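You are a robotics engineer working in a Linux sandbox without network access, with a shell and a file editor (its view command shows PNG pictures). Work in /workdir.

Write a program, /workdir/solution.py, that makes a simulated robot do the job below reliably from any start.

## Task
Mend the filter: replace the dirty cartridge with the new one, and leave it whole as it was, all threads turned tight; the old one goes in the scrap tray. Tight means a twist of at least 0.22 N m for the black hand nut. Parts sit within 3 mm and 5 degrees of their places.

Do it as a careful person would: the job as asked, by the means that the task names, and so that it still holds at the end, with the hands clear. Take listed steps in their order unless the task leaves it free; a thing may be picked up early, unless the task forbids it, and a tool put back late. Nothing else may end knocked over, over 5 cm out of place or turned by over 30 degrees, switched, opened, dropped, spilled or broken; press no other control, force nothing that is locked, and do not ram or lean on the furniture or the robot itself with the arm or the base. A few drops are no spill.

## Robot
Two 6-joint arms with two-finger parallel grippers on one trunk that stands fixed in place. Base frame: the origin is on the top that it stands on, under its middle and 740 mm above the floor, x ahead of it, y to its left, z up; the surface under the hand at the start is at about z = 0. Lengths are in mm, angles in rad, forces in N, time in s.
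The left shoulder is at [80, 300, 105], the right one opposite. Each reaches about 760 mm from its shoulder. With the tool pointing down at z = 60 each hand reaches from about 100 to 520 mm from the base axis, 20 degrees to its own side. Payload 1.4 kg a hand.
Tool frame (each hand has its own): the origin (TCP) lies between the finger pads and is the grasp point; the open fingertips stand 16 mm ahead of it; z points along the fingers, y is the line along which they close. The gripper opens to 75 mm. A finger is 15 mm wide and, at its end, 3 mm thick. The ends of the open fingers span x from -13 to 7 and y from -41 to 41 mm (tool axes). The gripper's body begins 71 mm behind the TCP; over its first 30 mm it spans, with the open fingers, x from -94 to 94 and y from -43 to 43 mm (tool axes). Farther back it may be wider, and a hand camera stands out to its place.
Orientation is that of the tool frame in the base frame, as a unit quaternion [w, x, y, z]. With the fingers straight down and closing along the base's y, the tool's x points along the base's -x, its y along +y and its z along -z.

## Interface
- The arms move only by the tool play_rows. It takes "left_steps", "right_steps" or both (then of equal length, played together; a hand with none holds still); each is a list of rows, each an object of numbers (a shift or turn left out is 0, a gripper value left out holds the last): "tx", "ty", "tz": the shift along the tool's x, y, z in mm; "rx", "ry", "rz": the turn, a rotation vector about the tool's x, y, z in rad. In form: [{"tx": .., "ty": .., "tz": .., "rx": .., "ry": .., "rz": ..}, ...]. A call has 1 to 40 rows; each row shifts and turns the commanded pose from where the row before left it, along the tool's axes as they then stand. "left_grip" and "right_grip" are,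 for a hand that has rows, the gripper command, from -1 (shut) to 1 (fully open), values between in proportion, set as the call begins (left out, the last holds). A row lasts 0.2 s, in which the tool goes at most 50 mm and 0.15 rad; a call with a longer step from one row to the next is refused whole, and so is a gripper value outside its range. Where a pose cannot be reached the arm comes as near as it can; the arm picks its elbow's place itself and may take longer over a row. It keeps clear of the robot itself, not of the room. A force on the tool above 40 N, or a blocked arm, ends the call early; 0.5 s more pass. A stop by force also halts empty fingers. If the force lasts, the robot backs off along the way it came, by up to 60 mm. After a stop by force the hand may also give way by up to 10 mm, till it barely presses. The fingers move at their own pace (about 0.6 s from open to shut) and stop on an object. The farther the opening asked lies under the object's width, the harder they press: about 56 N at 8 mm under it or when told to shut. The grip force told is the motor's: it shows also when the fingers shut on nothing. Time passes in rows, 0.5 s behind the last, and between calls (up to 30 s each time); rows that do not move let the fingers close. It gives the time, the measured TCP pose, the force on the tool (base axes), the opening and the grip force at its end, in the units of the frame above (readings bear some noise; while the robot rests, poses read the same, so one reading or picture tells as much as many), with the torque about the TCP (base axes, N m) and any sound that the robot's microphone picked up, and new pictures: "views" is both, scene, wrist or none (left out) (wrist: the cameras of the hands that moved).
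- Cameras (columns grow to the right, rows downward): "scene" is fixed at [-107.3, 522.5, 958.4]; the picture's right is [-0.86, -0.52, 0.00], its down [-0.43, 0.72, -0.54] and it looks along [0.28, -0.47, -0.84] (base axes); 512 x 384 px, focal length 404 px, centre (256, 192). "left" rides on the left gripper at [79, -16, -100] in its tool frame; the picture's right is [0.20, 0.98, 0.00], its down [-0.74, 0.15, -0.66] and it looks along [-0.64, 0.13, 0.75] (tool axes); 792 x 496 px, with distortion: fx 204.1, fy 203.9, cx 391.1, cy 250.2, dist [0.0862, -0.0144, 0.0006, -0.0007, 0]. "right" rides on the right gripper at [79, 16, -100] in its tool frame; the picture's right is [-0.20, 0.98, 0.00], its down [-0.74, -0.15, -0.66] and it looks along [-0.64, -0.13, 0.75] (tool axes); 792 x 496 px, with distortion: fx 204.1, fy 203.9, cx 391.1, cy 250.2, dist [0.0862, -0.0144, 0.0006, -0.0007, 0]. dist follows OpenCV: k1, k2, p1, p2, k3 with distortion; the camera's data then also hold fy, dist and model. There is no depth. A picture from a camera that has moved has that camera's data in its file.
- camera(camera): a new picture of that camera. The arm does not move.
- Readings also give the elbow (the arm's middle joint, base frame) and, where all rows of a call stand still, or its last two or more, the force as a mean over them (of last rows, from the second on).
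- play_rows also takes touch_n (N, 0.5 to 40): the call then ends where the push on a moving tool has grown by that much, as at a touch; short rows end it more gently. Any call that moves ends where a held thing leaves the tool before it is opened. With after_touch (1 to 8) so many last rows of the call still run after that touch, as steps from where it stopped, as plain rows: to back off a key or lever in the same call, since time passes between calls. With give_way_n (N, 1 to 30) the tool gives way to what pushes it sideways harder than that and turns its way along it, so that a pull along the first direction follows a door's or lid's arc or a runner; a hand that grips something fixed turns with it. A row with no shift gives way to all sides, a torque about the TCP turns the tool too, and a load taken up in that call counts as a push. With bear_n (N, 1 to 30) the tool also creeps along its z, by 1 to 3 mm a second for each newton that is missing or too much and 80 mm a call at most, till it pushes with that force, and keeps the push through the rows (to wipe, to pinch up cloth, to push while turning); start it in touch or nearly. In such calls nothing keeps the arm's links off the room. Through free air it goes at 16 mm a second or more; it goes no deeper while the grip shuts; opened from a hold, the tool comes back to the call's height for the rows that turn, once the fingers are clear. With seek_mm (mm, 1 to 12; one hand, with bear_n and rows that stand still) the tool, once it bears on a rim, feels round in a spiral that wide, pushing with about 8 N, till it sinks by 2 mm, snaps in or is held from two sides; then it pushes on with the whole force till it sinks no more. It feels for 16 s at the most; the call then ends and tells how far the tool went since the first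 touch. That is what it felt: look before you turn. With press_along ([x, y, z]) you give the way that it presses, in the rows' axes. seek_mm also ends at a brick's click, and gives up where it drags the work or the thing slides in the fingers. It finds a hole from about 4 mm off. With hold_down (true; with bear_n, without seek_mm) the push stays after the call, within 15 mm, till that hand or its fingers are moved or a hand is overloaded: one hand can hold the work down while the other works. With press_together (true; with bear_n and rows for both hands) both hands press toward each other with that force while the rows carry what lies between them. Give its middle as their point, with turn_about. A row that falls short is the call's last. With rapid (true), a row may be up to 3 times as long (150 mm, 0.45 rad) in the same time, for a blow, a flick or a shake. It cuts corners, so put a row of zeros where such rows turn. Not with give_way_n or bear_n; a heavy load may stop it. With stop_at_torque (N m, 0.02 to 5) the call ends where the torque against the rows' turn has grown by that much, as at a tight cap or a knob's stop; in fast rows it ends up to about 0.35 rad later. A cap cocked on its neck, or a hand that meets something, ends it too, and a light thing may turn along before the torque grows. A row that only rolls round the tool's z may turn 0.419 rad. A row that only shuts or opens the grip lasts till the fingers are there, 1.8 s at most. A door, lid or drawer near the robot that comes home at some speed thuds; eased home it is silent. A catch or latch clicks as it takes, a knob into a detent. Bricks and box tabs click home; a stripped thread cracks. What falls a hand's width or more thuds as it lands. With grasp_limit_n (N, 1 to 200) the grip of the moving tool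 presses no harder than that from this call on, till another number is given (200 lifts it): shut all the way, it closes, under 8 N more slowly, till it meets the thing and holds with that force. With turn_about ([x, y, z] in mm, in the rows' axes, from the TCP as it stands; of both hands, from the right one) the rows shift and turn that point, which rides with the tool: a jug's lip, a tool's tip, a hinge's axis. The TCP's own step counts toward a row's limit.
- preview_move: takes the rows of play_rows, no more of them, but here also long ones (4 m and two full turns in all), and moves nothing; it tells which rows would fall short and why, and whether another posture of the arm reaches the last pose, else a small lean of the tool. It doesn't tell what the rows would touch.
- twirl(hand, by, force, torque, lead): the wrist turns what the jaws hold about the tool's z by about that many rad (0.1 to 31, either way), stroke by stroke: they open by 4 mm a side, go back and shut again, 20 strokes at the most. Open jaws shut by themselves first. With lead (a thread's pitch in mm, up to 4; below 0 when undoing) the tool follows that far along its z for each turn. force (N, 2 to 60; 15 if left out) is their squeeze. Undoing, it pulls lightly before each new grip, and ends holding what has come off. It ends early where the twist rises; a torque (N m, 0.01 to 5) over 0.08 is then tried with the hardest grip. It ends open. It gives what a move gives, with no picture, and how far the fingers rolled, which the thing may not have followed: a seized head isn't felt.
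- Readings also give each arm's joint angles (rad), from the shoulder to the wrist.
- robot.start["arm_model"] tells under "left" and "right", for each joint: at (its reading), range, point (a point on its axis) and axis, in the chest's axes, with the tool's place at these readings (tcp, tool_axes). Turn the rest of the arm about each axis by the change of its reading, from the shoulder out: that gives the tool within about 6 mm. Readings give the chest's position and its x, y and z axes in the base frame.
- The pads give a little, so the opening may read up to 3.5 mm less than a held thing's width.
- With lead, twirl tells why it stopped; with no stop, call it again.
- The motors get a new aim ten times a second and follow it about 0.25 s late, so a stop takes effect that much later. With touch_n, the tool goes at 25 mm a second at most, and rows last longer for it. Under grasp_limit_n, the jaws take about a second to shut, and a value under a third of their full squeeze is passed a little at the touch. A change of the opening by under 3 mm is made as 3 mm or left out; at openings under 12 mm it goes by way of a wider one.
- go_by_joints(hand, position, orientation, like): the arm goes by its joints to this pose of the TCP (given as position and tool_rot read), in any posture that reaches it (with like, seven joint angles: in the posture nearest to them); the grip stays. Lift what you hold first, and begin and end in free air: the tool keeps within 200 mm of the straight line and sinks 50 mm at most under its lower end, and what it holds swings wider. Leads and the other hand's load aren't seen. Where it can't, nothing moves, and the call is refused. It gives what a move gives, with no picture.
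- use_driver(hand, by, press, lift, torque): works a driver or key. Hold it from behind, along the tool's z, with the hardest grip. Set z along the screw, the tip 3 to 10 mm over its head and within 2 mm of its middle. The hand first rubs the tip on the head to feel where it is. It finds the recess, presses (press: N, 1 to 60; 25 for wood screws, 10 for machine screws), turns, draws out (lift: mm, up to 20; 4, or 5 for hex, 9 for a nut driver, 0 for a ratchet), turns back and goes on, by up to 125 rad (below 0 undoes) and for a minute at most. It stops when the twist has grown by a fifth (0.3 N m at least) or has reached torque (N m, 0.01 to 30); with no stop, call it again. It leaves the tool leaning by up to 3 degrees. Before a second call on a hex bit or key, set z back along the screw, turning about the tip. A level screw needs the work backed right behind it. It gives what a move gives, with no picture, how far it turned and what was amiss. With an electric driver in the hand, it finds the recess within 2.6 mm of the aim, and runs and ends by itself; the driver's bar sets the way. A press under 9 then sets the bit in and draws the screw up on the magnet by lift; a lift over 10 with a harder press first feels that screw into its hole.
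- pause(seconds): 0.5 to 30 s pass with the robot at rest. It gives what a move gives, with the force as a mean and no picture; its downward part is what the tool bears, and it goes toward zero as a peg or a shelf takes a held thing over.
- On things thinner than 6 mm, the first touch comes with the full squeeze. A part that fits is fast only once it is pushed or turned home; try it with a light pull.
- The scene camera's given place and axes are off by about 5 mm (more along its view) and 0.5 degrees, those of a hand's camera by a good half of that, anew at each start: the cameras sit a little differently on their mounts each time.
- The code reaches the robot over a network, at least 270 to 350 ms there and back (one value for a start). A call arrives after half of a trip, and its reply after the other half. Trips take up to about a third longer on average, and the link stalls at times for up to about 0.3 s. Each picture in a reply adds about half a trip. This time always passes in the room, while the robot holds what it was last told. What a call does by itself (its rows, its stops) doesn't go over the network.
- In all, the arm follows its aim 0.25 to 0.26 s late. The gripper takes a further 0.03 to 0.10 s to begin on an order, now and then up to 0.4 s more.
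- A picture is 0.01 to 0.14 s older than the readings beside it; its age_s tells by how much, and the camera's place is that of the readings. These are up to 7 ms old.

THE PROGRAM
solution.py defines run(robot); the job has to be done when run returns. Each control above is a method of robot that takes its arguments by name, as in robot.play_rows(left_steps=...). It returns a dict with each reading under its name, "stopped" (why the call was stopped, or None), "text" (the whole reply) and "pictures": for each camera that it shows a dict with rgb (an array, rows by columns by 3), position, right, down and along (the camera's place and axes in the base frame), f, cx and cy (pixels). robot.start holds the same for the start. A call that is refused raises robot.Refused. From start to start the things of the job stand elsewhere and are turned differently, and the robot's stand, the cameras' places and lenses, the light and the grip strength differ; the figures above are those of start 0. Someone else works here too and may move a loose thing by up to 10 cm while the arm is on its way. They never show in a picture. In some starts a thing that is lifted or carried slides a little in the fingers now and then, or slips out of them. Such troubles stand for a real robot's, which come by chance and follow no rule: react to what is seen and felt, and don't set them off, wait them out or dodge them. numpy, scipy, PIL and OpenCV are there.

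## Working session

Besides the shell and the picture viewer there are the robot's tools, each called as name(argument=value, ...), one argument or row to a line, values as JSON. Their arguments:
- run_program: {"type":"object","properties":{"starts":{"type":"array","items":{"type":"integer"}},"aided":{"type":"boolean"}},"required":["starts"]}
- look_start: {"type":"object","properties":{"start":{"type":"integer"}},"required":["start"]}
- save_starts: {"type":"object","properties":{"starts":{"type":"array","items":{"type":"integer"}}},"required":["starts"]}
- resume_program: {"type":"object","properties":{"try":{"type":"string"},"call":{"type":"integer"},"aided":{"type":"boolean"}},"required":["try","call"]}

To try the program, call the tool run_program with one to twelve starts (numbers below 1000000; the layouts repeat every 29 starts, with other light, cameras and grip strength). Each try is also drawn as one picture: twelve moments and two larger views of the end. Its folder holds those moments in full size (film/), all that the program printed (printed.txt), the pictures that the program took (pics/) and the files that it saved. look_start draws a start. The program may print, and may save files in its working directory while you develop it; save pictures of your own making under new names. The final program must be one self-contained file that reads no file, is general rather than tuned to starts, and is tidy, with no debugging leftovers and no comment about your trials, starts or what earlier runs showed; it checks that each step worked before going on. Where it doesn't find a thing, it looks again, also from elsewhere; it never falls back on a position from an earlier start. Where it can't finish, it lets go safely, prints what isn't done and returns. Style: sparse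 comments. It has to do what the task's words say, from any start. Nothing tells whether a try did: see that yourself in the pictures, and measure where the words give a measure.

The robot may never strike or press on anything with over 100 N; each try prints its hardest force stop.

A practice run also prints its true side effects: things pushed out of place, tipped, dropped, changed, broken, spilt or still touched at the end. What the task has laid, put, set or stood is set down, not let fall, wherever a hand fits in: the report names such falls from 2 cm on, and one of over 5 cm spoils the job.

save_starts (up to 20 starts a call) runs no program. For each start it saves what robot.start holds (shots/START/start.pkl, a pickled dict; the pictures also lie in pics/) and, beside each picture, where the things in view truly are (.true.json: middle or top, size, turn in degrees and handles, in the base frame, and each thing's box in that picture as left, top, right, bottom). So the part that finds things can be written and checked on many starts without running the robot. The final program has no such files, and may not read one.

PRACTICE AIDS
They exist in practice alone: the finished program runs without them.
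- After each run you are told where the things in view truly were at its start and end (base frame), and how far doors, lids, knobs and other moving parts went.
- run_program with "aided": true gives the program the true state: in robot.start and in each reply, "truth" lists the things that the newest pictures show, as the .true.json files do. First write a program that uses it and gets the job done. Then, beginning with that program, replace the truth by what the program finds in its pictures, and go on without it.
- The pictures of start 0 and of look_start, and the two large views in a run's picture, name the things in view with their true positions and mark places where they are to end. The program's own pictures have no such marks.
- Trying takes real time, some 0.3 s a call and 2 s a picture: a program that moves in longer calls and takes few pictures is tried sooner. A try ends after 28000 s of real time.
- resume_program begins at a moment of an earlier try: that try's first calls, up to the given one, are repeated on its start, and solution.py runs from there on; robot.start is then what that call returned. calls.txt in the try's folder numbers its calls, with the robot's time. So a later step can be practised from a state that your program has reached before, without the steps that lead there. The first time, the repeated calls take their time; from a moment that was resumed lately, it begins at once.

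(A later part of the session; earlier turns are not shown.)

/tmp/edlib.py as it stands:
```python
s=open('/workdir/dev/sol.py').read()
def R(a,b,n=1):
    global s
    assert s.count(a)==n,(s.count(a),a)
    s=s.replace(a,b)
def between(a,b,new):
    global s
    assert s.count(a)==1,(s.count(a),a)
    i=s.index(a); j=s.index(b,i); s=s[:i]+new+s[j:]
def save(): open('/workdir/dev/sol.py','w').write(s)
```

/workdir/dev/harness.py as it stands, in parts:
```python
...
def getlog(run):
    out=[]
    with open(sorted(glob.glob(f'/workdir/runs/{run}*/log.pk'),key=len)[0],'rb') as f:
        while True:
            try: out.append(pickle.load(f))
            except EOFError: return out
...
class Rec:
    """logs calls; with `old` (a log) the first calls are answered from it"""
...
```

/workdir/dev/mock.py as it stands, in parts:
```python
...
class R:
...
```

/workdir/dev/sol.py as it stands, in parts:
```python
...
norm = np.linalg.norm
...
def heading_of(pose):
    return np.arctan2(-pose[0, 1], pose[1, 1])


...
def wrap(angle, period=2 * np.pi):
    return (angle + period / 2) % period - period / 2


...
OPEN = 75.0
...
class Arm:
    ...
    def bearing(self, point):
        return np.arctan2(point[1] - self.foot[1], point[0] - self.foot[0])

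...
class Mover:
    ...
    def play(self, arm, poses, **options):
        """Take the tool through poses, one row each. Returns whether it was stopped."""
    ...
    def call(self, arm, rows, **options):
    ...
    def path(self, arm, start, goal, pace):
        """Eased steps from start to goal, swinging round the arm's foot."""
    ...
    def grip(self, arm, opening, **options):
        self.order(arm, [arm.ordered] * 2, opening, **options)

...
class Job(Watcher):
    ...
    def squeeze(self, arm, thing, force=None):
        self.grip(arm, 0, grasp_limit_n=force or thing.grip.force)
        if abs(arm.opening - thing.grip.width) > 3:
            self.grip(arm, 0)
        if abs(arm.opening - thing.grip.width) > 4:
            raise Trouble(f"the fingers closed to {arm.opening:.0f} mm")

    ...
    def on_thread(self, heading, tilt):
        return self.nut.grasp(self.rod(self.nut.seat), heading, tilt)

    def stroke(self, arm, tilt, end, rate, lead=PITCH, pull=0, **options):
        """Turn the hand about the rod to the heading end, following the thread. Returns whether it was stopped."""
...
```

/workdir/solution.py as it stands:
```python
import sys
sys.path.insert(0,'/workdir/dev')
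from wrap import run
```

```bash
cd /workdir; for d in runs/01[5679]_* runs/020_*; do echo "== $d $(grep -c 'left the tool' $d/printed.txt) $(grep -h 'mended\|Gave up' $d/printed.txt | cut -c1-60)"; grep -A14 "left the tool" $d/printed.txt | grep "left the tool\|Setback\|see " | cut -c1-75,150-260 | head -12; done 2>/dev/null | cut -c1-200
```

```text
== runs/015_start1 1 The filter is mended.
206 t520 r 37  p [ 192.7 -375.9  185.7] h-0.77 F [-0.2 -0.2 -2.5] M [-0.01  the tool; the commanded pose is now the measured one
Setback with the new cartridge: the new cartridge left the fingers
211   see new cartridge n 91 match 0.99 med 0.20 surprise 4 at [ 167.  -382
213   see new cartridge n 120 match 0.91 med 0.29 surprise 4 at [ 167.2 -38
215   see new cartridge n 173 match 0.79 med 0.38 surprise 2 at [ 167.6 -38
== runs/015_start10 0 Gave up, as there were too many setbacks with the new cartri
== runs/015_start4 0 Gave up, as there were too many setbacks with the dirty cart
== runs/015_start6 0 Gave up, as there were too many setbacks with the new cartri
== runs/016_start13 0 The filter is mended.
== runs/016_start15 1 Gave up, as there were too many setbacks with the nut. Not d
354 t914 l 7 {'touch_n': 10} p [362.6 238.9  56. ] h-0.00 F [ 2.   0.4 -0.3thing left the tool; the commanded pose is now the measured one
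Setback with the nut: the nut left the fingers
359   see nut n 28 match 0.96 med 0.22 surprise 0 at [363.3 241.   -0.2] ti
361   see nut n 32 match 0.97 med 0.28 surprise 2 at [363.5 240.3  -1.9] ti
363   see nut n 54 match 0.98 med 0.18 surprise 4 at [362.1 239.   -2.9] ti
== runs/016_start19 0 The filter is mended.
== runs/016_start24 0 Gave up, as there were too many setbacks with the housing. N
== runs/016_start6 1 Gave up, as there were too many setbacks with the dirty cart
221 t558 l 27  p [301.3 200.5 243.8] h-0.01 F [-0.1  0.1 -1.7] M [ 0.   -0.e tool; the commanded pose is now the measured one heard: thud
Setback in letting go: the dirty cartridge left the fingers
== runs/016_start8 2 Gave up, as the new cartridge was not found. Not done: fit t
150 t400 l 14  p [243.3   5.2 216.8] h-0.01 F [-0.7 -0.1  0.2] M [-0.02  0. tool; the commanded pose is now the measured one
Setback with the housing: the housing left the fingers
154   see filter n 27 match 1.00 med 0.15 surprise 6 at [244.7   2.4  -1.1]
154   see housing n 86 match 0.97 med 0.15 surprise 0 at [244.9   2.3  30.7
156   see filter n 135 match 0.92 med 0.18 surprise 3 at [244.1   2.3  -0.6
159   see filter n 185 match 0.98 med 0.15 surprise 9 at [243.3   1.4  -0.9
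228 t568 r 35  p [ 272.2 -343.7  188.6] h0.27 F [ 1.1  0.2 -0.5] M [0.02 0. tool; the commanded pose is now the measured one
Setback with the new cartridge: the new cartridge left the fingers
== runs/017_start10 0 
== runs/017_start4 0 
== runs/019_start1 0 The filter is mended.
== runs/019_start15 0 The filter is mended.
== runs/019_start24 2 Gave up, as there were too many setbacks with the nut. Not d
200 t525 r 24  p [ 296.  -233.1  215.5] h0.01 F [-0.2  0.7 -0.7] M [-0.02 -the tool; the commanded pose is now the measured one
Setback with the new cartridge: the new cartridge left the fingers
205   see new cartridge n 73 match 0.93 med 0.15 surprise 7 at [ 274.5 -245
207   see new cartridge n 114 match 0.94 med 0.17 surprise 5 at [ 274.6 -24
209   see new cartridge n 177 match 0.94 med 0.32 surprise 2 at [ 274.6 -24
647 t1638 r 4  p [ 314.  -352.    38.6] h0.00 F [-0.3  0.4 -1.5] M [ 0.01  the tool; the commanded pose is now the measured one
Setback with the nut: the nut left the fingers
652   see nut n 48 match 0.90 med 0.24 surprise 0 at [ 315.3 -355.2   -0.4]
654   see nut n 48 match 0.98 med 0.13 surprise 0 at [ 316.  -354.4   -0.1]
656   see nut n 72 match 0.94 med 0.21 surprise 0 at [ 314.5 -353.     0.1]
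== runs/019_start6 0 The filter is mended.
== runs/019_start8 0 The filter is mended.
== runs/020_start1 2 The filter is mended.
232 t600 r 33  p [ 341.9 -421.5  222.4] h0.00 F [-1.1  0.7 -1.5] M [ 0.01 -the tool; the commanded pose is now the measured one
Setback with the housing: the housing left the fingers
237   see housing n 35 match 0.89 med 0.26 surprise 3 at [ 303.8 -484.9    
240   see housing n 66 match 0.89 med 0.29 surprise 0 at [ 301.4 -486.5    
273 t694 r 34  p [ 323.  -384.9  289.4] h0.00 F [ 0.3 -0.4  0.5] M [ 0.   - the tool; the commanded pose is now the measured one heard: thud
Setback with the housing: the housing left the fingers
278   see housing n 92 match 1.00 med 0.15 surprise 0 at [ 322.6 -407.6   -
280   see housing n 101 match 0.99 med 0.21 surprise 0 at [ 322.8 -406.5   
282   see housing n 116 match 0.98 med 0.22 surprise 1 at [ 322.2 -407.1   
== runs/020_start20 0 The filter is mended.
== runs/020_start24 0 The filter is mended.
== runs/020_start27 0 The filter is mended.
== runs/020_start3 0 The filter is mended.
== runs/020_start8 1 Gave up, as the nut was not found. Not done: take off the nu
132 t371 l 19  p [102.8 553.8 185.2] h-0.01 F [-0.3 -0.9 -1.1] M [-0.02 -0.e tool; the commanded pose is now the measured one heard: thud, thud, thud
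Setback with the nut: the nut left the fingers
137   see nut n 1 match 0.00 med 0.00 surprise 0 at [294.8 451.4   0.1] til
141   see nut n 17 match 0.24 med 0.35 surprise 1 at [302.1 309.2  -1.3] ti
```

```bash
cd /workdir; cat dev/exp.py; cat dev/mockf.py; cat dev/harness.py
```

```text
import sol
from wrap import *
PLAN=[('new',2),('nut',4),('housing',2),('old',2)]
class Job(Job):
    sab=0
    def travel(s,arm,goal,**o):
        if arm.held and s.sab:
            s.sab=0; t=arm.held
            a=arm.midway(s.aloft(arm,arm.goal),s.cruising(arm)); s.move(arm,s.aloft(arm,arm.goal),a,pace=18)
            spot=arm.foot+polar(260,s.rng.uniform(-.1,.4)*arm.outward+(0.9 if arm.outward>0 else 0))
            b=arm.midway(t.carried(spot,arm.bearing(spot)),s.cruising(arm)); 
            c=spin(arm.foot,s.rng.choice([-.25,.25]))@b
            s.move(arm,c,pace=18)
            s.play(arm,s.path(arm,arm.goal,b,18)[:2]); 
            arm.held=None; t.arm=None
            s.play(arm,s.path(arm,arm.goal,spin(c[:3,3],0)@b@inv(c)@b,18),grip=OPEN); arm.anchor()
            s.call(arm,[{}]*5)
            print('#### DROPPED',t.name,s.robot.truths.get(TN[t.name]))
            raise Trouble('dropped on purpose')
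        return super().travel(arm,goal,**o)
    def mend(s):
        s.rng=np.random.default_rng(int(abs(s.arms[0].reading[0,3])*10))
        s.survey()
        for name,n in PLAN:
            t=getattr(s,name)
            for k in range(n):
                s.sab=1; print('==== DROP TEST',name,k,'call',s.robot.n)
                try: s.transfer(t,s.put_aside)
                except Trouble as e: print('#### FAILED',e); break
                print('#### RESULT',s.robot.truths.get(TN[t.name]))
sol.Job=Job
def run(robot): sol.run(Rec(robot))
"""coverage of fallen poses: python mockf.py seed count"""
from mock import *
import copy
rng=np.random.default_rng(int(sys.argv[1])); cache={}
for i in range(int(sys.argv[2])):
    k=int(rng.integers(29))
    if k not in cache:
        m=build(k)
        with contextlib.redirect_stdout(io.StringIO()): m.survey()
        cache[k]=m
    m=copy.deepcopy(cache[k]); m.steps=Job(m.robot).steps and [(m.nut,m.put_aside,'x')]
    which=rng.choice(['new','housing','nut','nut2','old'],p=[.3,.3,.1,.1,.2]) if len(sys.argv)<4 else sys.argv[3]
    t=getattr(m,which.rstrip('2')); arm=m.arms[0 if which=='old' else 1 if which=='new' else int(m.base.place[1]<0)]
    m.base.riders={'new':[],'old':[],'housing':[m.new],'nut':[m.new,m.housing]}[which.rstrip('2')]
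    if which!='old': m.new.pose=None
    t.pose=None
    while True:
        p=arm.foot+polar(rng.uniform(170,400),rng.uniform(-1.2,1.2)); po=m.posts()
        if (norm(po[:,:2]-p[:2],axis=1)-po[:,2]).min()>t.height/2+25 and (p[0]<360 or abs(p[1])>330): break
    yaw=rng.uniform(-np.pi,np.pi); t.stand(p,yaw); t.pitch=2 if which=='nut2' else 1
    put={'old':m.put_in_tray,'nut':m.screw_on,'nut2':m.screw_on}.get(which,m.put_on_base)
    m.steps=[(t,put,'x')]; m.minroom=9; m.mingap=(99,); m.low=99; f=io.StringIO(); t0=time.time(); ok=True
    with contextlib.redirect_stdout(f):
        try: m.transfer(t,put)
        except Trouble as e: print('GAVE UP',e); ok=False
    L=f.getvalue().split('\n'); sb=[l for l in L if l.startswith('Set')]
    print('OK ' if ok and not sb else 'ok ' if ok else 'BAD',k,which,arm.side[0],'r%.0f b%.1f yaw%.0f'%(arm.distance(p),arm.bearing(p),np.degrees(wrap(yaw-arm.bearing(p)))),'room %.2f gap %d low %d'%(m.minroom,m.mingap[0],m.low),'%.0fs'%(time.time()-t0),'|',' | '.join((l.split('] ')[1].split(' spout')[0] if l[0]=='t' else 'd%.0f '%norm(np.array(l.split('[')[1].split(']')[0].split(),float)-p)+l.split('] ')[1]) for l in [l for l in L if l.startswith(('take','spot'))][:2]),sb[:1] or '',flush=True)
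import pickle, cv2, numpy as np, glob, traceback
np.set_printoptions(precision=2,suppress=True,linewidth=170)
def pack(r):
    r=dict(r); r['pictures']={c:{**p,'rgb':cv2.imencode('.png',p['rgb'])[1]} for c,p in (r.get('pictures') or {}).items()}; return r
def unpack(r):
    r=dict(r); r['pictures']={c:{**p,'rgb':cv2.imdecode(p['rgb'],1)} for c,p in r['pictures'].items()}; return r
def getlog(run):
    out=[]
    with open(sorted(glob.glob(f'/workdir/runs/{run}*/log.pk'),key=len)[0],'rb') as f:
        while True:
            try: out.append(pickle.load(f))
            except EOFError: return out
class End(BaseException): pass
class Rec:
    """logs calls; with `old` (a log) the first calls are answered from it"""
    def __init__(s,robot,old=None,upto=None):
        s.robot=robot; s.old=old[:None if upto is None else upto+1] if old else None; s.n=0
        s.start=unpack(old[0][2]) if old else robot.start
        s.Refused=robot.Refused if robot else type('Refused',(Exception,),{})
        s.f=open('log.pk','wb') if robot else None
        s.last=s.start; s.truths={}; s.put('start',{},s.start)
    def put(s,name,k,r):
        s.last=r
        for t in r.get('truth') or []: s.truths[t['name']]=t
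        if s.f: pickle.dump((name,k,pack(r)),s.f); s.f.flush()
    def __getattr__(s,name):
        def call(**k):
            s.n+=1
            if s.old and s.n<len(s.old):
                if s.old[s.n][0]!=name: print('REPLAY MISMATCH',s.n,name,s.old[s.n][0]); raise End
                r=unpack(s.old[s.n][2]); k=s.old[s.n][1]
            elif s.robot is None: raise End
            else: r=getattr(s.robot,name)(**k)
            s.put(name,k,r); return r
        return call
def save(b,name):
    r=b.robot; b.robot=None
    pickle.dump((b,r.n,r.truths),open(f'ck_{name}.pkl','wb')); b.robot=r
    print('CHECKPOINT',name,'after call',r.n)
def restore(robot,run,name):
    b,n,t=pickle.load(open(glob.glob(f'/workdir/runs/{run}*/ck_{name}.pkl')[0],'rb'))
    b.robot=Rec(robot); b.robot.n=n; b.robot.truths=t
    for k,a in enumerate(b.arms): a.errors=b.state[15*k:15*k+15]
    return b
```

```bash
cd /workdir; for d in runs/017_* runs/018_*; do echo == $d; grep -B2 -A12 "#### DROPPED" $d/printed.txt | grep "DROPPED\|see .* truth\|{'grip': 1.0}" | awk '/DROPPED/{print prev; print substr($0,1,40); n=0; next} /see /{ if(n++==0) {sub(/.*truth/,"   truth"); print}; next} {prev=substr($0,1,70)}' ; done | head -90; grep -h "^spot" runs/020_*/printed.txt
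```

```text
== runs/017_start10
== runs/017_start4
== runs/018_start10
49 t125 r 6 {'grip': 1.0} p [ 320.7 -277.6  241.1] h-0.01 F [ 1.5 -1.1
#### DROPPED new cartridge {'name': 'car
   truth [300.0, -368.0, 45.0] 0.0 0 
94 t220 r 6 {'grip': 1.0} p [ 281.2 -432.   236.5] h-0.00 F [ 1.4 -0.4
#### DROPPED new cartridge {'name': 'car
   truth [308.0, -338.0, 45.0] 0.0 0 
222 t558 r 6 {'grip': 1.0} p [ 318.  -276.   186.6] h-0.01 F [ 1.2 -0.
#### DROPPED nut {'name': 'black hand nu
   truth [303.0, -368.0, 9.0] 0.0 0 
268 t649 r 6 {'grip': 1.0} p [ 296.8 -406.2  185.8] h0.01 F [ 0.8  0.5
#### DROPPED nut {'name': 'black hand nu
   truth [317.0, -309.0, 9.0] 0.0 0 
311 t742 r 6 {'grip': 1.0} p [ 284.3 -428.6  187.4] h0.00 F [ 2.9 -1.2
#### DROPPED nut {'name': 'black hand nu
   truth [311.0, -336.0, 9.0] 0.0 0 
359 t839 r 6 {'grip': 1.0} p [ 317.1 -256.4  188.2] h-0.01 F [ 0.3 -0.
#### DROPPED nut {'name': 'black hand nu
   truth [409.0, -438.0, 9.0] 0.0 180 
472 t1097 r 6 {'grip': 1.0} p [ 308.3 -222.   287.9] h-0.01 F [0.2 0.6
#### DROPPED housing {'name': 'clear fil
   truth [309.0, -311.0, 57.0] 0.0 0 
516 t1193 r 6 {'grip': 1.0} p [ 272.4 -452.8  289.4] h0.00 F [ 0.1  0.
#### DROPPED housing {'name': 'clear fil
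   truth [302.0, -364.0, 57.0] 0.0 0 
561 t1294 r 6 {'grip': 1.0} p [ 294.4 -410.9  244. ] h-0.00 F [-0.6  1
#### DROPPED dirty cartridge {'name': 'd
   truth [448.0, -335.0, 29.0] -12.0 90 
610 t1401 r 5 {'grip': 1.0} p [ 286.  -374.1  202.5] h0.01 F [ 0.1 -0.
#### DROPPED dirty cartridge {'name': 'd
   truth [308.0, -283.0, 29.0] -4.0 90 
== runs/018_start4
57 t172 r 6 {'grip': 1.0} p [ 272.2 -447.5  240.3] h-0.01 F [ 2.7 -0.6
#### DROPPED new cartridge {'name': 'car
   truth [310.0, -359.0, 45.0] 0.0 0 
102 t266 r 6 {'grip': 1.0} p [ 274.2 -445.7  240.5] h-0.00 F [1.2 0.5 
#### DROPPED new cartridge {'name': 'car
   truth [346.0, -225.0, 29.0] -7.0 90 
236 t638 l 6 {'grip': 1.0} p [116.3 549.  188.4] h0.00 F [-0.1 -0.9 -0
#### DROPPED nut {'name': 'black hand nu
   truth [206.0, 518.0, 9.0] 0.0 0 
278 t738 l 6 {'grip': 1.0} p [137.1 545.1 187.3] h0.00 F [0.7 0.2 0.1]
#### DROPPED nut {'name': 'black hand nu
   truth [218.0, 506.0, 9.0] 0.0 0 
319 t839 l 6 {'grip': 1.0} p [200.7 514.  185.9] h0.00 F [-0.9 -0.6  0
#### DROPPED nut {'name': 'black hand nu
   truth [113.0, 552.0, 9.0] 0.0 0 
361 t935 l 6 {'grip': 1.0} p [120.8 551.4 186.2] h0.00 F [-0.6 -2.3 -1
#### DROPPED nut {'name': 'black hand nu
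   truth [208.0, 513.0, 9.0] 0.0 0 
405 t1047 l 6 {'grip': 1.0} p [226.7 497.5 289.1] h-0.00 F [-1.1 -0.1 
#### DROPPED housing {'name': 'clear fil
   truth [197.0, 376.0, 61.0] -20.0 142 FAIL
spot [ 315. -248.    0.] 324 45 lean 27 turn -0.0
spot [ 346. -421.    0.] 316 45 lean 34 turn -0.0
spot [ 332. -449.    0.] 322 42 lean 82 turn 0.5
spot [ 78. 559.   0.] 308 45 lean 27 turn 0.0
spot [201. 576.   0.] 298 45 lean 34 turn 0.0
spot [ 299. -401.    0.] 317 45 lean 22 turn 0.0
spot [ 222. -504.    0.] 313 45 lean 35 turn -0.0
spot [285. 231.   0.] 322 45 lean 22 turn -0.0
spot [ 79. 559.   0.] 309 45 lean 35 turn 0.0
spot [ 300. -401.    0.] 320 45 lean 27 turn -0.0
spot [ 222. -504.    0.] 316 45 lean 34 turn -0.0
spot [104. 556.   0.] 311 45 lean 25 turn -0.0
```

```bash
cd /tmp; cat > e21.py <<'EOF'
from edlib import *
R('''"""Bare table in the arm's easy reach, well away from all else; for a low way there, close by as well."""''',
  '''"""Bare table in the arm's easy reach, well in from the edge and away from all else; for a low way there, close by."""''')
between('''            swing = abs(wrap(arm.bearing(spot) - arm.bearing(self.base.place)))''','''        for _, spot in sorted(spots''','''            detour = norm((spot - thing.place)[:2]) / 2 if low else norm(spot - self.base.place) / 20 + 2 * abs(ring - 2)
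            space_round = 2 * min(free, thing.radius + 50) + min(gaps.min(), thing.radius + 85) + 4 * min(gaps.min() - 60, 0)
            spots.append((space_round + min(spot[0], 260) / 4 - detour, spot))
''')
save()
EOF
python e21.py; cd /workdir/dev; (python mock.py $(seq 0 14) > /tmp/m1.txt 2>&1 &) ; python mock.py $(seq 15 28) > /tmp/m2.txt 2>&1; sleep 25; cat /tmp/m1.txt /tmp/m2.txt | grep "##\|spot\|Set\|GAVE" | cut -c1-110 | sed 's/    spot/ spot/' | paste - - - | cut -c1-200
```

```text
## 0 calls 308 rows 3221 pics 76 room 0.07 gap 25 take off the nut [ 236. -119.  188.] 25s	 spot [ 275. -447.    0.] 285 45 lean 26 turn 0.0	 spot [ 187. -498.    0.] 332 45 lean 35 turn 0.0
## 1 calls 305 rows 3164 pics 76 room 0.02 gap 27 take off the nut [ 230. -146.  200.] 24s	 spot [ 308. -223.    0.] 296 45 lean 26 turn -0.0	 spot [ 332. -449.    0.] 354 45 lean 35 turn 0.0
## 2 calls 305 rows 3155 pics 76 room 0.04 gap 22 take off the nut [133.   6. 210.] 24s	 spot [276. -77.   0.] 292 39 lean 22 turn 1.0	 spot [ 320. -300.    0.] 359 45 lean 35 turn 0.0
## 3 calls 305 rows 3190 pics 76 room 0.03 gap 25 take off the nut [ 249. -142.  188.] 21s	 spot [ 308. -377.    0.] 289 45 lean 26 turn -0.0	 spot [ 259. -467.    0.] 356 45 lean 35 turn 0.0
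## 4 calls 308 rows 3227 pics 76 room 0.03 gap 24 tighten the nut [205.  45. 189.] 24s	 spot [299. 199.   0.] 293 42 lean 26 turn 0.0	 spot [227. 561.   0.] 336 45 lean 35 turn 0.0
## 5 calls 307 rows 3206 pics 76 room 0.03 gap 19 take off the nut [ 388. -298.  139.] 24s	 spot [ 319. -326.    0.] 286 45 lean 22 turn -0.0	 spot [ 275. -447.    0.] 354 45 lean 35 turn 0.0
## 6 calls 306 rows 3151 pics 76 room 0.04 gap 27 take off the nut [205. -90. 200.] 24s	 spot [ 310. -164.    0.] 293 40 lean 22 turn 0.75	 spot [ 320. -300.    0.] 362 45 lean 35 turn 0.0
## 7 calls 305 rows 3111 pics 76 room 0.04 gap 25 take off the nut [ 280. -111.  188.] 24s	 spot [ 308. -223.    0.] 295 45 lean 22 turn -0.0	 spot [ 244. -199.    0.] 325 42 lean 35 turn 0.0
## 8 calls 308 rows 3198 pics 76 room 0.04 gap 25 take off the nut [258.  53. 188.] 25s	 spot [275. 153.   0.] 296 45 lean 26 turn 0.0	 spot [228. 561.   0.] 336 45 lean 35 turn 0.0
## 9 calls 305 rows 3130 pics 76 room 0.04 gap 25 take off the nut [265.  57. 188.] 24s	 spot [275. 153.   0.] 296 45 lean 26 turn 0.0	 spot [290. 253.   0.] 358 45 lean 35 turn -0.0
## 10 calls 305 rows 3191 pics 76 room 0.07 gap 28 end [228. -69. 200.] 23s	 spot [ 319. -326.    0.] 288 45 lean 22 turn -0.0	 spot [ 275. -447.    0.] 355 45 lean 35 turn 0.0
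## 11 calls 305 rows 3186 pics 76 room 0.04 gap 11 take off the nut [ 388. -298.  139.] 23s	 spot [ 294. -277.    0.] 287 45 lean 22 turn 0.0	 spot [ 288. -425.    0.] 355 45 lean 35 turn -0.0
## 12 calls 307 rows 3202 pics 76 room 0.04 gap 25 take off the nut [249. -93. 188.] 24s	 spot [ 308. -377.    0.] 287 45 lean 22 turn -0.0	 spot [ 259. -467.    0.] 354 45 lean 35 turn 0.0
## 13 calls 308 rows 3255 pics 76 room 0.05 gap 15 take off the nut [132.  38. 210.] 23s	 spot [343. 271.   0.] 286 45 lean 22 turn -0.0	 spot [227. 561.   0.] 338 45 lean 35 turn 0.0
## 14 calls 306 rows 3173 pics 76 room 0.03 gap 17 take off the nut [ 387. -298.  139.] 24s	 spot [ 308. -377.    0.] 289 45 lean 22 turn -0.0	 spot [ 259. -468.    0.] 356 45 lean 35 turn -0.0
## 15 calls 307 rows 3233 pics 76 room 0.03 gap 12 take off the nut [111.  29. 210.] 24s	 spot [319. 274.   0.] 289 39 lean 26 turn -1.0	 spot [346. 179.   0.] 330 44 lean 35 turn -0.25
## 16 calls 309 rows 3242 pics 76 room 0.03 gap 24 take off the nut [274.  94. 188.] 24s	 spot [259. 505.   0.] 278 45 lean 22 turn -0.0	 spot [154. 542.   0.] 324 45 lean 35 turn -0.0
## 17 calls 305 rows 3173 pics 76 room 0.03 gap 30 take off the nut [206. -54. 200.] 25s	 spot [ 288. -175.    0.] 293 42 lean 22 turn 0.5	 spot [ 320. -300.    0.] 360 45 lean 35 turn 0.0
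## 18 calls 305 rows 3165 pics 76 room 0.05 gap 24 tighten the nut [207.  44. 189.] 21s	 spot [300. 199.   0.] 293 44 lean 26 turn -0.0	 spot [369. 269.   0.] 341 45 lean 35 turn -0.0
## 19 calls 310 rows 3290 pics 76 room 0.03 gap 24 take off the nut [221.  73. 188.] 24s	 spot [258. 505.   0.] 278 45 lean 22 turn -0.0	 spot [154. 542.   0.] 325 45 lean 35 turn -0.0
## 20 calls 309 rows 3271 pics 76 room 0.03 gap 22 take off the nut [131.  71. 210.] 27s	 spot [364. 362.   0.] 282 44 lean 26 turn -0.0	 spot [227. 561.   0.] 340 45 lean 35 turn 0.0
## 21 calls 306 rows 3204 pics 76 room 0.02 gap 24 take off the nut [209.  54. 188.] 25s	 spot [254. 167.   0.] 280 44 lean 22 turn -0.25	 spot [276. 522.   0.] 347 45 lean 35 turn -0.0
## 22 calls 306 rows 3174 pics 76 room 0.02 gap 15 take off the housing [272.  80. 112.] 24s	 spot [344. 271.   0.] 287 40 lean 26 turn -0.25	 spot [276.  77.   0.] 321 33 lean 35 turn 0.25
## 23 calls 305 rows 3185 pics 76 room 0.03 gap 25 take off the nut [246. -79. 188.] 25s	 spot [ 244. -199.    0.] 287 44 lean 22 turn -0.25	 spot [ 332. -449.    0.] 351 45 lean 35 turn 0.0
## 24 calls 307 rows 3238 pics 76 room 0.04 gap 17 take off the nut [134. -24. 210.] 24s	 spot [ 308. -377.    0.] 284 45 lean 22 turn -0.0	 spot [ 259. -467.    0.] 352 45 lean 35 turn 0.0
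## 25 calls 308 rows 3257 pics 76 room 0.03 gap 21 take off the nut [340. 274.  13.] 24s	 spot [344. 271.   0.] 288 40 lean 26 turn -0.5	 spot [227. 561.   0.] 339 45 lean 35 turn 0.0
## 26 calls 305 rows 3182 pics 76 room 0.02 gap 28 take off the nut [193. -50. 200.] 24s	 spot [ 319. -274.    0.] 288 45 lean 22 turn -0.0	 spot [ 300. -401.    0.] 355 45 lean 35 turn -0.0
## 27 calls 305 rows 3134 pics 76 room 0.04 gap 24 take off the nut [235.  70. 188.] 23s	 spot [309. 223.   0.] 293 45 lean 22 turn -0.0	 spot [234. 181.   0.] 338 42 lean 35 turn -0.0
## 28 calls 305 rows 3182 pics 76 room 0.04 gap 31 take off the nut [224. -65. 200.] 22s	 spot [ 320. -300.    0.] 288 45 lean 26 turn 0.0	 spot [ 288. -425.    0.] 355 45 lean 35 turn 0.0
```

```bash
cd /workdir/dev; cp sol_020.py sol.py; cd /tmp; cat > e21.py <<'EOF'
from edlib import *
R('''"""Bare table in the arm's easy reach, well away from all else; for a low way there, close by as well."""''',
  '''"""Bare table in the arm's easy reach, well in from the edge and away from all else; for a low way there, close by."""''')
between('''            swing = abs(wrap(arm.bearing(spot) - arm.bearing(self.base.place)))''','''        for _, spot in sorted(spots''','''            detour = norm((spot - thing.place)[:2]) / 2 if low else norm(spot - self.base.place) / 25 + 2 * abs(ring - 2)
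            apart = 2 * min(free, 90) + min(gaps.min(), 125) + 4 * min(gaps.min() - 60, 0)
            spots.append((apart + min(spot[0], 220) / 4 - detour, spot))
''')
save()
EOF
python e21.py; cd /workdir/dev; (python mock.py $(seq 0 14) > /tmp/m1.txt 2>&1 &) ; python mock.py $(seq 15 28) > /tmp/m2.txt 2>&1; sleep 28; cat /tmp/m1.txt /tmp/m2.txt | grep "##\|spot\|Set\|GAVE" | cut -c1-110 | sed 's/    spot/ spot/; s/calls.*room/room/' | paste - - - | cut -c1-200
```

```text
## 0 room 0.07 gap 25 take off the nut [ 236. -119.  188.] 24s	 spot [ 259. -467.    0.] 345 45 lean 26 turn 0.0	 spot [ 253. -382.    0.] 327 42 lean 35 turn -0.0
## 1 room 0.02 gap 25 take off the nut [ 244. -141.  188.] 24s	 spot [ 290. -253.    0.] 351 45 lean 26 turn -0.0	 spot [ 339. -357.    0.] 341 45 lean 35 turn -0.0
## 2 room 0.04 gap 22 take off the nut [133.   6. 210.] 24s	 spot [ 320. -300.    0.] 346 45 lean 22 turn 0.0	 spot [ 299. -401.    0.] 343 45 lean 35 turn -0.0
## 3 room 0.03 gap 25 take off the nut [ 249. -142.  188.] 24s	 spot [ 300. -401.    0.] 348 45 lean 26 turn -0.0	 spot [ 241. -487.    0.] 345 45 lean 35 turn -0.0
## 4 room 0.03 gap 24 tighten the nut [205.  45. 189.] 25s	 spot [299. 199.   0.] 336 42 lean 26 turn 0.0	 spot [227. 561.   0.] 334 45 lean 35 turn 0.0
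## 5 room 0.03 gap 19 take off the nut [ 388. -298.  139.] 26s	 spot [ 315. -352.    0.] 345 45 lean 22 turn 0.0	 spot [ 275. -447.    0.] 342 45 lean 35 turn 0.0
## 6 room 0.04 gap 25 take off the nut [231. -93. 188.] 26s	 spot [ 320. -300.    0.] 349 44 lean 22 turn 0.25	 spot [ 332. -152.    0.] 349 45 lean 35 turn 0.0
## 7 room 0.04 gap 25 take off the nut [ 280. -111.  188.] 26s	 spot [ 308. -223.    0.] 351 45 lean 22 turn -0.0	 spot [ 167. -509.    0.] 324 45 lean 35 turn 0.0
## 8 room 0.04 gap 25 take off the nut [258.  53. 188.] 27s	 spot [267. 187.   0.] 343 45 lean 26 turn 0.0	 spot [228. 561.   0.] 334 45 lean 35 turn 0.0
## 9 room 0.04 gap 25 take off the nut [265.  57. 188.] 23s	 spot [288. 175.   0.] 353 45 lean 26 turn 0.0	 spot [266. 258.   0.] 329 42 lean 35 turn 0.0
## 10 room 0.07 gap 28 end [228. -69. 200.] 23s	 spot [ 315. -352.    0.] 347 45 lean 22 turn 0.0	 spot [ 275. -447.    0.] 343 45 lean 35 turn 0.0
## 11 room 0.04 gap 11 take off the nut [ 388. -298.  139.] 22s	 spot [ 269. -321.    0.] 344 44 lean 22 turn -0.25	 spot [ 288. -425.    0.] 344 45 lean 35 turn -0.0
## 12 room 0.04 gap 25 take off the nut [249. -93. 188.] 23s	 spot [ 299. -401.    0.] 346 45 lean 22 turn -0.0	 spot [ 241. -487.    0.] 343 45 lean 35 turn -0.0
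## 13 room 0.05 gap 15 take off the nut [132.  38. 210.] 26s	 spot [370. 300.   0.] 343 45 lean 22 turn 0.0	 spot [227. 561.   0.] 335 45 lean 35 turn 0.0
## 14 room 0.03 gap 17 take off the nut [ 387. -298.  139.] 24s	 spot [ 299. -401.    0.] 348 45 lean 22 turn 0.0	 spot [ 241. -487.    0.] 344 45 lean 35 turn -0.0
## 15 room 0.03 gap 12 take off the nut [111.  29. 210.] 26s	 spot [339. 243.   0.] 333 45 lean 26 turn -0.0	 spot [143. 599.   0.] 315 45 lean 35 turn -0.0
## 16 room 0.03 gap 24 take off the nut [274.  94. 188.] 26s	 spot [237. 523.   0.] 339 45 lean 22 turn -0.0	 spot [130. 551.   0.] 317 45 lean 35 turn -0.0
## 17 room 0.03 gap 30 take off the nut [206. -54. 200.] 25s	 spot [ 315. -248.    0.] 349 44 lean 22 turn 0.25	 spot [ 315. -352.    0.] 345 45 lean 35 turn 0.0
## 18 room 0.05 gap 25 take off the nut [227.  52. 188.] 25s	 spot [309. 223.   0.] 350 45 lean 26 turn -0.0	 spot [295. 139.   0.] 322 44 lean 35 turn -0.25
## 19 room 0.03 gap 24 take off the nut [221.  73. 188.] 25s	 spot [237. 523.   0.] 339 45 lean 22 turn -0.0	 spot [129. 551.   0.] 317 45 lean 35 turn -0.0
## 20 room 0.03 gap 19 take off the nut [225. 558.  13.] 27s	 spot [227. 561.   0.] 337 41 lean 26 turn 0.0	 spot [364. 362.   0.] 328 45 lean 35 turn -0.0
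## 21 room 0.02 gap 24 take off the nut [209.  54. 188.] 27s	 spot [237. 523.   0.] 338 45 lean 22 turn -0.0	 spot [206. 149.   0.] 317 42 lean 35 turn -0.0
## 22 room 0.02 gap 24 take off the nut [195.  89. 188.] 26s	 spot [369. 269.   0.] 335 42 lean 26 turn -0.0	 spot [143. 599.   0.] 315 45 lean 35 turn -0.0
## 23 room 0.03 gap 25 take off the nut [246. -79. 188.] 27s	 spot [ 241. -487.    0.] 342 45 lean 22 turn -0.0	 spot [ 332. -449.    0.] 335 45 lean 35 turn 0.0
## 24 room 0.04 gap 17 take off the nut [134. -24. 210.] 24s	 spot [ 299. -401.    0.] 344 45 lean 22 turn 0.0	 spot [ 241. -487.    0.] 341 45 lean 35 turn -0.0
## 25 room 0.05 gap 20 take off the nut [366. 301.  13.] 25s	 spot [370. 300.   0.] 344 41 lean 26 turn -0.25	 spot [227. 561.   0.] 336 45 lean 35 turn 0.0
## 26 room 0.02 gap 28 take off the nut [193. -50. 200.] 21s	 spot [ 320. -300.    0.] 347 45 lean 22 turn 0.0	 spot [ 300. -401.    0.] 344 45 lean 35 turn -0.0
## 27 room 0.04 gap 24 take off the nut [235.  70. 188.] 22s	 spot [315. 248.   0.] 351 45 lean 22 turn -0.0	 spot [244. 199.   0.] 333 42 lean 35 turn 0.0
## 28 room 0.04 gap 31 take off the nut [224. -65. 200.] 25s	 spot [ 319. -326.    0.] 347 45 lean 26 turn -0.0	 spot [ 288. -425.    0.] 343 45 lean 35 turn 0.0
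```

```bash
cd /tmp; cat > e22.py <<'EOF'
from edlib import *
R("apart = 2 * min(free, 90) + min(gaps.min(), 125) + 4 * min(gaps.min() - 60, 0)","apart = 2 * min(free, 90) + min(gaps.min() - thing.radius, 105) + 4 * min(gaps.min() - 60, 0)")
save()
EOF
python e22.py; cd /workdir/dev; (python mock.py 0 9 18 27 21 > /tmp/m1.txt 2>&1 &) ; python mock.py 1 11 15 16 6 > /tmp/m2.txt 2>&1; sleep 8; cat /tmp/m1.txt /tmp/m2.txt | grep "##\|spot\|Set\|GAVE" | cut -c1-110 | sed 's/    spot/ spot/; s/calls.*room/room/' | paste - - - | cut -c1-200
```

```text
## 0 room 0.07 gap 25 take off the nut [ 236. -119.  188.] 21s	 spot [ 275. -447.    0.] 325 45 lean 26 turn 0.0	 spot [ 167. -509.    0.] 308 45 lean 35 turn 0.0
## 9 room 0.04 gap 25 take off the nut [265.  57. 188.] 22s	 spot [288. 175.   0.] 333 45 lean 26 turn 0.0	 spot [266. 258.   0.] 287 42 lean 35 turn 0.0
## 18 room 0.05 gap 25 take off the nut [227.  52. 188.] 23s	 spot [309. 223.   0.] 330 45 lean 26 turn -0.0	 spot [113. 605.   0.] 285 45 lean 35 turn -0.0
## 27 room 0.04 gap 24 take off the nut [235.  70. 188.] 23s	 spot [315. 248.   0.] 331 45 lean 22 turn -0.0	 spot [244. 199.   0.] 291 42 lean 35 turn 0.0
## 21 room 0.02 gap 24 take off the nut [209.  54. 188.] 23s	 spot [237. 523.   0.] 318 45 lean 22 turn -0.0	 spot [143. 599.   0.] 290 45 lean 35 turn -0.0
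## 1 room 0.02 gap 25 take off the nut [ 244. -141.  188.] 23s	 spot [ 319. -274.    0.] 332 44 lean 26 turn -0.25	 spot [ 332. -449.    0.] 307 45 lean 35 turn 0.0
## 11 room 0.04 gap 11 take off the nut [ 388. -298.  139.] 23s	 spot [ 269. -321.    0.] 324 44 lean 22 turn -0.25	 spot [ 274. -447.    0.] 323 45 lean 35 turn -0.0
## 15 room 0.03 gap 12 take off the nut [111.  29. 210.] 24s	 spot [339. 243.   0.] 316 45 lean 26 turn -0.0	 spot [113. 605.   0.] 287 45 lean 35 turn -0.0
## 16 room 0.03 gap 24 take off the nut [274.  94. 188.] 24s	 spot [237. 523.   0.] 319 45 lean 22 turn -0.0	 spot [143. 599.   0.] 290 45 lean 35 turn -0.0
## 6 room 0.04 gap 25 take off the nut [231. -93. 188.] 24s	 spot [ 332. -216.    0.] 330 42 lean 22 turn 0.5	 spot [ 315. -352.    0.] 327 45 lean 35 turn 0.0
```

```bash
cd /workdir; cat > dev/build.py <<'EOF'
"""writes ../solution.py from sol.py without the dbg lines, and lists unused names"""
import ast,re,collections
src=''.join(l for l in open('/workdir/dev/sol.py') if not l.rstrip().endswith('# dbg'))
open('/workdir/solution.py','w').write(src)
tree=ast.parse(src)
words=collections.Counter(re.findall(r'[A-Za-z_]\w*',src))
for n in ast.walk(tree):
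    if isinstance(n,(ast.FunctionDef,ast.ClassDef)) and words[n.name]<2: print('unused def',n.name)
    if isinstance(n,ast.FunctionDef):
        st={x.id for x in ast.walk(n) if isinstance(x,ast.Name) and isinstance(x.ctx,ast.Store)}|{a.arg for a in n.args.args}
        ld={x.id for x in ast.walk(n) if isinstance(x,ast.Name) and isinstance(x.ctx,ast.Load)}
        u=st-ld-{'_','self'}
        if u: print('unused in',n.name,u)
for n in tree.body:
    if isinstance(n,ast.Assign) and words[n.targets[0].id]<2: print('unused',n.targets[0].id)
st={x.attr for x in ast.walk(tree) if isinstance(x,ast.Attribute) and isinstance(x.ctx,ast.Store)}
ld={x.attr for x in ast.walk(tree) if isinstance(x,ast.Attribute) and isinstance(x.ctx,ast.Load)}
print('unused attrs',st-ld, 'lines',src.count('\n'),'longest',max(map(len,src.split('\n'))))
EOF
cat > dev/stub.sh <<'EOF'
printf "import sys\nsys.path.insert(0,'/workdir/dev')\nfrom ${1:-wrap} import run\n" > /workdir/solution.py
EOF
python dev/build.py; grep -n "print\|dbg\|debug" solution.py; cp dev/sol.py dev/sol_021.py
```

```text
unused attrs set() lines 1345 longest 129
867:                print(f"Setback with the {thing.name}: {trouble}")
917:                    print(f"Setback in letting go: {trouble}")
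1327:                print(f"The nut is tight at about {twists[-1]:.2f} N m")
1339:        print(f"Gave up, as {trouble}. Not done: {', '.join(name for *_, name in job.steps)}.")
1341:        print("The filter is mended.")
1345:        print(f"The hands may not be clear, as {trouble}.")
```

run_program(
  starts=[102,107,115,128],
)

```text
start 102: the program ran to its end; ended at 1023 s after 383 calls; force stops 0; side effects: none; picture: runs/021_start102/film.png
truly, at the start (base frame, mm): water filter base middle [150.0, 90.0, 76.0], turned -96.0 degrees; cartridge middle [188.0, -136.0, 45.0], turned 50.0 degrees; clear filter housing middle [129.0, 54.0, 87.0], turned -96.0 degrees; black hand nut middle [129.0, 54.0, 153.0], turned -96.0 degrees; dirty cartridge middle [129.0, 54.0, 75.0], turned -96.0 degrees; scrap top [255.0, 430.0, 4.0], turned -90.0 degrees; scrap tray middle [255.0, 430.0, 15.0], turned -90.0 degrees; leaflet middle [516.0, -27.0, 133.0], turned -101.0 degrees
truly, at the end (base frame, mm): water filter base middle [150.0, 90.0, 76.0], turned -96.0 degrees; cartridge middle [129.0, 54.0, 75.0], turned 91.0 degrees; clear filter housing middle [129.0, 54.0, 87.0], turned -96.0 degrees; black hand nut middle [129.0, 55.0, 152.0], turned -110.0 degrees; dirty cartridge middle [254.0, 434.0, 49.0], turned 12.0 degrees; scrap tray middle [255.0, 430.0, 15.0], turned -90.0 degrees
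The nut is tight at about 0.42 N m
The filter is mended.

start 107: the program ran to its end; ended at 1072 s after 396 calls; force stops 0; side effects: none; picture: runs/021_start107/film.png
truly, at the start (base frame, mm): water filter base middle [164.0, 119.0, 76.0], turned -86.0 degrees; cartridge middle [260.0, -244.0, 45.0], turned -172.0 degrees; clear filter housing middle [149.0, 81.0, 87.0], turned -86.0 degrees; black hand nut middle [149.0, 81.0, 153.0], turned -86.0 degrees; dirty cartridge middle [149.0, 81.0, 75.0], turned -86.0 degrees; scrap top [205.0, 380.0, 4.0], turned -90.0 degrees; scrap tray middle [205.0, 380.0, 15.0], turned -90.0 degrees; leaflet middle [394.0, 33.0, 133.0], turned -93.0 degrees
truly, at the end (base frame, mm): water filter base middle [165.0, 119.0, 76.0], turned -87.0 degrees; cartridge middle [150.0, 81.0, 75.0], turned -96.0 degrees; clear filter housing middle [150.0, 80.0, 87.0], turned -86.0 degrees; black hand nut middle [149.0, 81.0, 152.0], turned -130.0 degrees; dirty cartridge middle [201.0, 383.0, 49.0], turned 41.0 degrees; scrap top [205.0, 380.0, 4.0], turned -90.0 degrees; scrap tray middle [205.0, 380.0, 15.0], turned -90.0 degrees; leaflet middle [394.0, 33.0, 133.0], turned -93.0 degrees
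The nut is tight at about 0.50 N m
The filter is mended.

start 115: the program ran to its end; ended at 1031 s after 387 calls; force stops 0; side effects: none; picture: runs/021_start115/film.png
truly, at the start (base frame, mm): water filter base middle [258.0, 1.0, 76.0], turned -130.0 degrees; cartridge middle [239.0, -187.0, 45.0], turned -27.0 degrees; clear filter housing middle [221.0, -17.0, 87.0], turned -130.0 degrees; black hand nut middle [221.0, -17.0, 153.0], turned -130.0 degrees; dirty cartridge middle [221.0, -17.0, 75.0], turned -130.0 degrees; scrap top [255.0, 380.0, 4.0], turned -90.0 degrees; scrap tray middle [255.0, 380.0, 15.0], turned -90.0 degrees; leaflet middle [540.0, 1.0, 133.0], turned -78.0 degrees
truly, at the end (base frame, mm): water filter base middle [257.0, 0.0, 76.0], turned -127.0 degrees; clear filter housing middle [221.0, -19.0, 87.0], turned -127.0 degrees; black hand nut middle [221.0, -19.0, 152.0], turned -160.0 degrees; dirty cartridge middle [255.0, 386.0, 49.0], turned -26.0 degrees; scrap top [255.0, 380.0, 4.0], turned -90.0 degrees; scrap tray middle [255.0, 380.0, 15.0], turned -90.0 degrees
The nut is tight at about 0.49 N m
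The filter is mended.

start 128: the program ran to its end; ended at 1126 s after 444 calls; force stops 0; side effects: none; picture: runs/021_start128/film.png
truly, at the start (base frame, mm): water filter base middle [231.0, -25.0, 76.0], turned -95.0 degrees; cartridge middle [302.0, -243.0, 45.0], turned 20.0 degrees; clear filter housing middle [210.0, -61.0, 87.0], turned -95.0 degrees; black hand nut middle [210.0, -61.0, 153.0], turned -95.0 degrees; dirty cartridge middle [210.0, -61.0, 75.0], turned -95.0 degrees; scrap top [255.0, 230.0, 4.0], turned -90.0 degrees; scrap tray middle [255.0, 230.0, 15.0], turned -90.0 degrees; leaflet middle [510.0, -111.0, 133.0], turned -80.0 degrees
truly, at the end (base frame, mm): water filter base middle [225.0, -28.0, 76.0], turned -91.0 degrees; cartridge middle [208.0, -65.0, 75.0], turned 125.0 degrees; clear filter housing middle [207.0, -65.0, 87.0], turned -91.0 degrees; black hand nut middle [207.0, -65.0, 152.0], turned -109.0 degrees; dirty cartridge middle [257.0, 238.0, 49.0], turned -26.0 degrees; scrap top [255.0, 230.0, 4.0], turned -90.0 degrees; scrap tray middle [255.0, 230.0, 15.0], turned -90.0 degrees; leaflet middle [510.0, -111.0, 133.0], turned -80.0 degrees
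Setback with the new cartridge: the new cartridge left the fingers
Setback with the housing: the housing left the fingers
The nut is tight at about 0.38 N m
The filter is mended.
```

View /workdir/runs/021_start128/film.png

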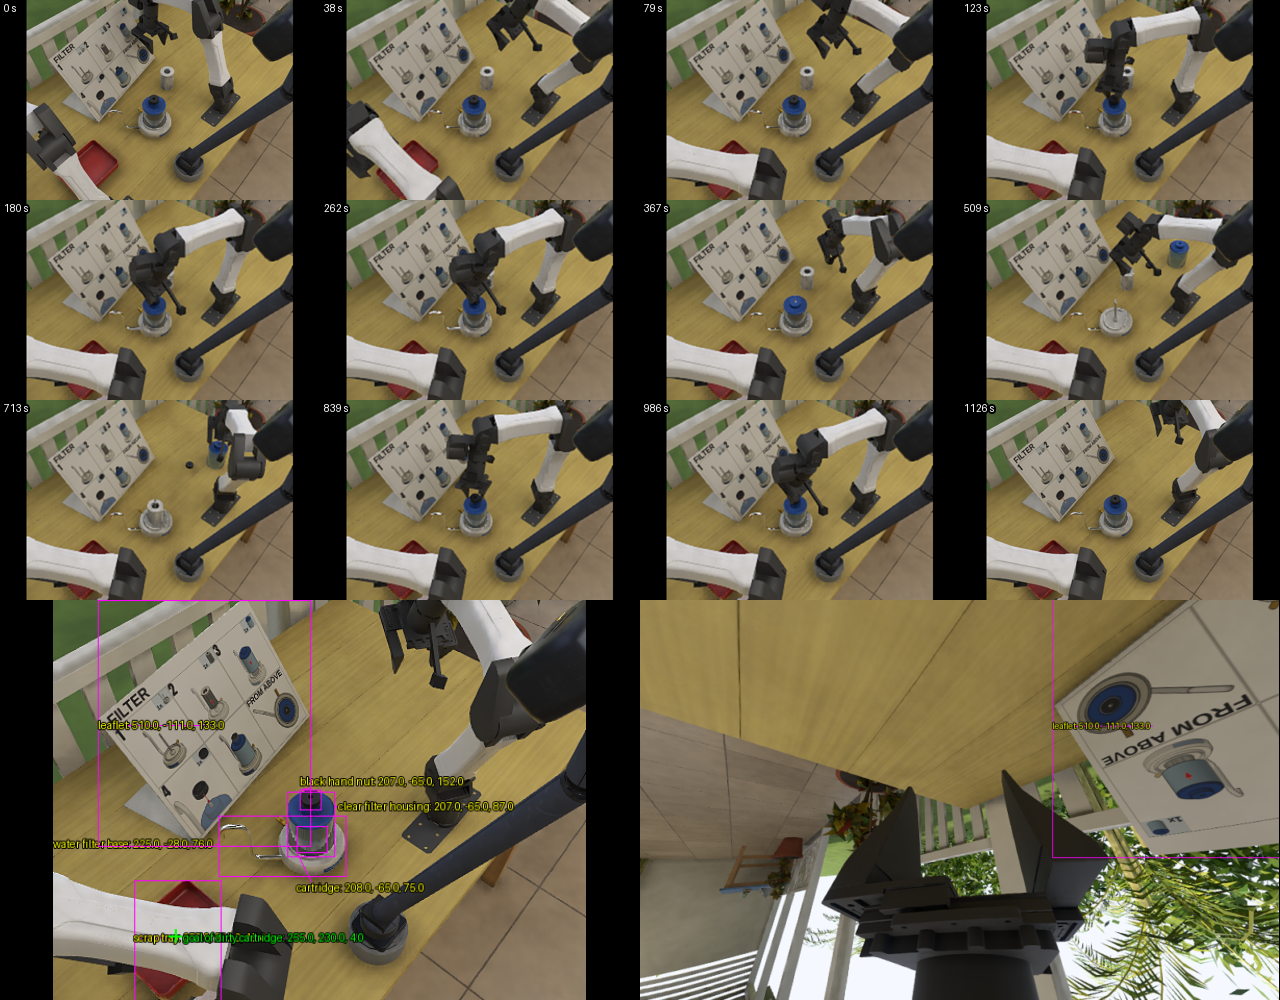

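```bash
cd /workdir; cp solution.py dev/final_021.py; cat > /tmp/yaw.py <<'EOF'
import sys; sys.path.insert(0,'/workdir/dev')
from harness import *
for run in sys.argv[1:]:
    L=getlog(run); out=[]; T={}
    for n,(name,k,r) in enumerate(L):
        new={t['name']:t for t in r.get('truth') or []}; T.update(new)
        if 'black hand nut' in new and 'water filter base' in T and (n<45 or n>len(L)-60) and r['pictures']:
            out.append((n,round((T['black hand nut']['yaw']-T['water filter base']['yaw']+180)%360-180,1),T['black hand nut']['centre'][2]))
    print(run,out[:1],out[-3:])
print(T['black hand nut'])
EOF
python /tmp/yaw.py 020_start20 020_start24 020_start1 020_start3 020_start27 019_start1 019_start6 019_start8 019_start15; tail -5 runs/020_start20/calls.txt
```

```text
020_start20 [(0, 0.0, 153.0)] [(324, -162.0, 156.0), (346, -12.0, 154.0), (373, -9.0, 152.0)]
020_start24 [(0, 0.0, 153.0)] [(343, -167.0, 156.0), (364, -17.0, 154.0), (394, -31.0, 152.0)]
020_start1 [(0, 0.0, 153.0)] [(389, -168.0, 156.0), (411, -16.0, 154.0), (444, -22.0, 152.0)]
020_start3 [(0, 0.0, 153.0)] [(352, -172.0, 156.0), (373, -23.0, 154.0), (402, -19.0, 152.0)]
020_start27 [(0, 0.0, 153.0)] [(339, -167.0, 156.0), (360, -15.0, 154.0), (390, -18.0, 152.0)]
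019_start1 [(0, 0.0, 153.0)] [(373, -157.0, 156.0), (395, -7.0, 154.0), (428, -14.0, 152.0)]
019_start6 [(0, 0.0, 153.0)] [(332, -133.0, 156.0), (354, 18.0, 154.0), (388, 18.0, 152.0)]
019_start8 [(0, 0.0, 153.0)] [(380, -174.0, 156.0), (401, -26.0, 154.0), (428, -21.0, 152.0)]
019_start15 [(0, 0.0, 153.0)] [(323, -168.0, 156.0), (344, -19.0, 154.0), (373, -21.0, 152.0)]
{'name': 'black hand nut', 'centre': [128.0, 56.0, 152.0], 'size': [36.0, 36.0, 17.0], 'yaw': -120.0, 'tilt': 0, 'foot_top_z': [144.0, 161.0]}
371 1019.1 s play_rows
372 1020.6 s play_rows
373 1021.8 s play_rows
374 1023.6 s play_rows
375 1030.1 s play_rows
```

```bash
cd /workdir; cat > dev/exp2.py <<'EOF'
import sys,importlib
sys.modules['sol']=importlib.import_module('sol_020')
import sol
from wrap import *
RUN,UPTO='020_start3',399
class Job(Job):
    def mark(s): pass
    def debug(s,*a): pass
    def tighten(s,arm,tilt,heading):
        ok=super().tighten(arm,tilt,heading)
        if not ok: return ok
        def show(tag):
            s.call(arm,[{}],views='wrist'); T=s.robot.truths
            print('####',tag,'hand %.1f'%np.degrees(heading_of(arm.pose)-heading),'nut',T['black hand nut']['yaw'],'base',T['water filter base']['yaw'],'rel',(T['black hand nut']['yaw']-T['water filter base']['yaw']+180)%360-180,'M',arm.moment,'w',arm.opening)
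        show('tight')
        s.grip(arm,47); show('open')
        s.stroke(arm,tilt,heading-0.8,0.13,lead=0); s.stroke(arm,tilt,heading-0.5,0.1,lead=0); show('free')
        s.squeeze(arm,s.nut,45)
        for a in heading+np.arange(-0.45,0.55,0.07):
            s.play(arm,[s.on_thread(a,tilt)]*3); show('undo')
        for a in heading+np.arange(0.45,-0.9,-0.07):
            s.play(arm,[s.on_thread(a,tilt)]*3); show('do')
        s.grip(arm,OPEN); show('open')
        raise End
sol.Job=Job
def run(robot):
    import io,contextlib
    f=io.StringIO()
    try:
        with contextlib.redirect_stdout(f): sol.run(Rec(robot,getlog(RUN),UPTO))
    except End: pass
    print('\n'.join(l for l in f.getvalue().split('\n') if l.startswith(('####','REPLAY'))))
EOF
sh dev/stub.sh exp2; cat solution.py
```

```text
import sys
sys.path.insert(0,'/workdir/dev')
from exp2 import run
```

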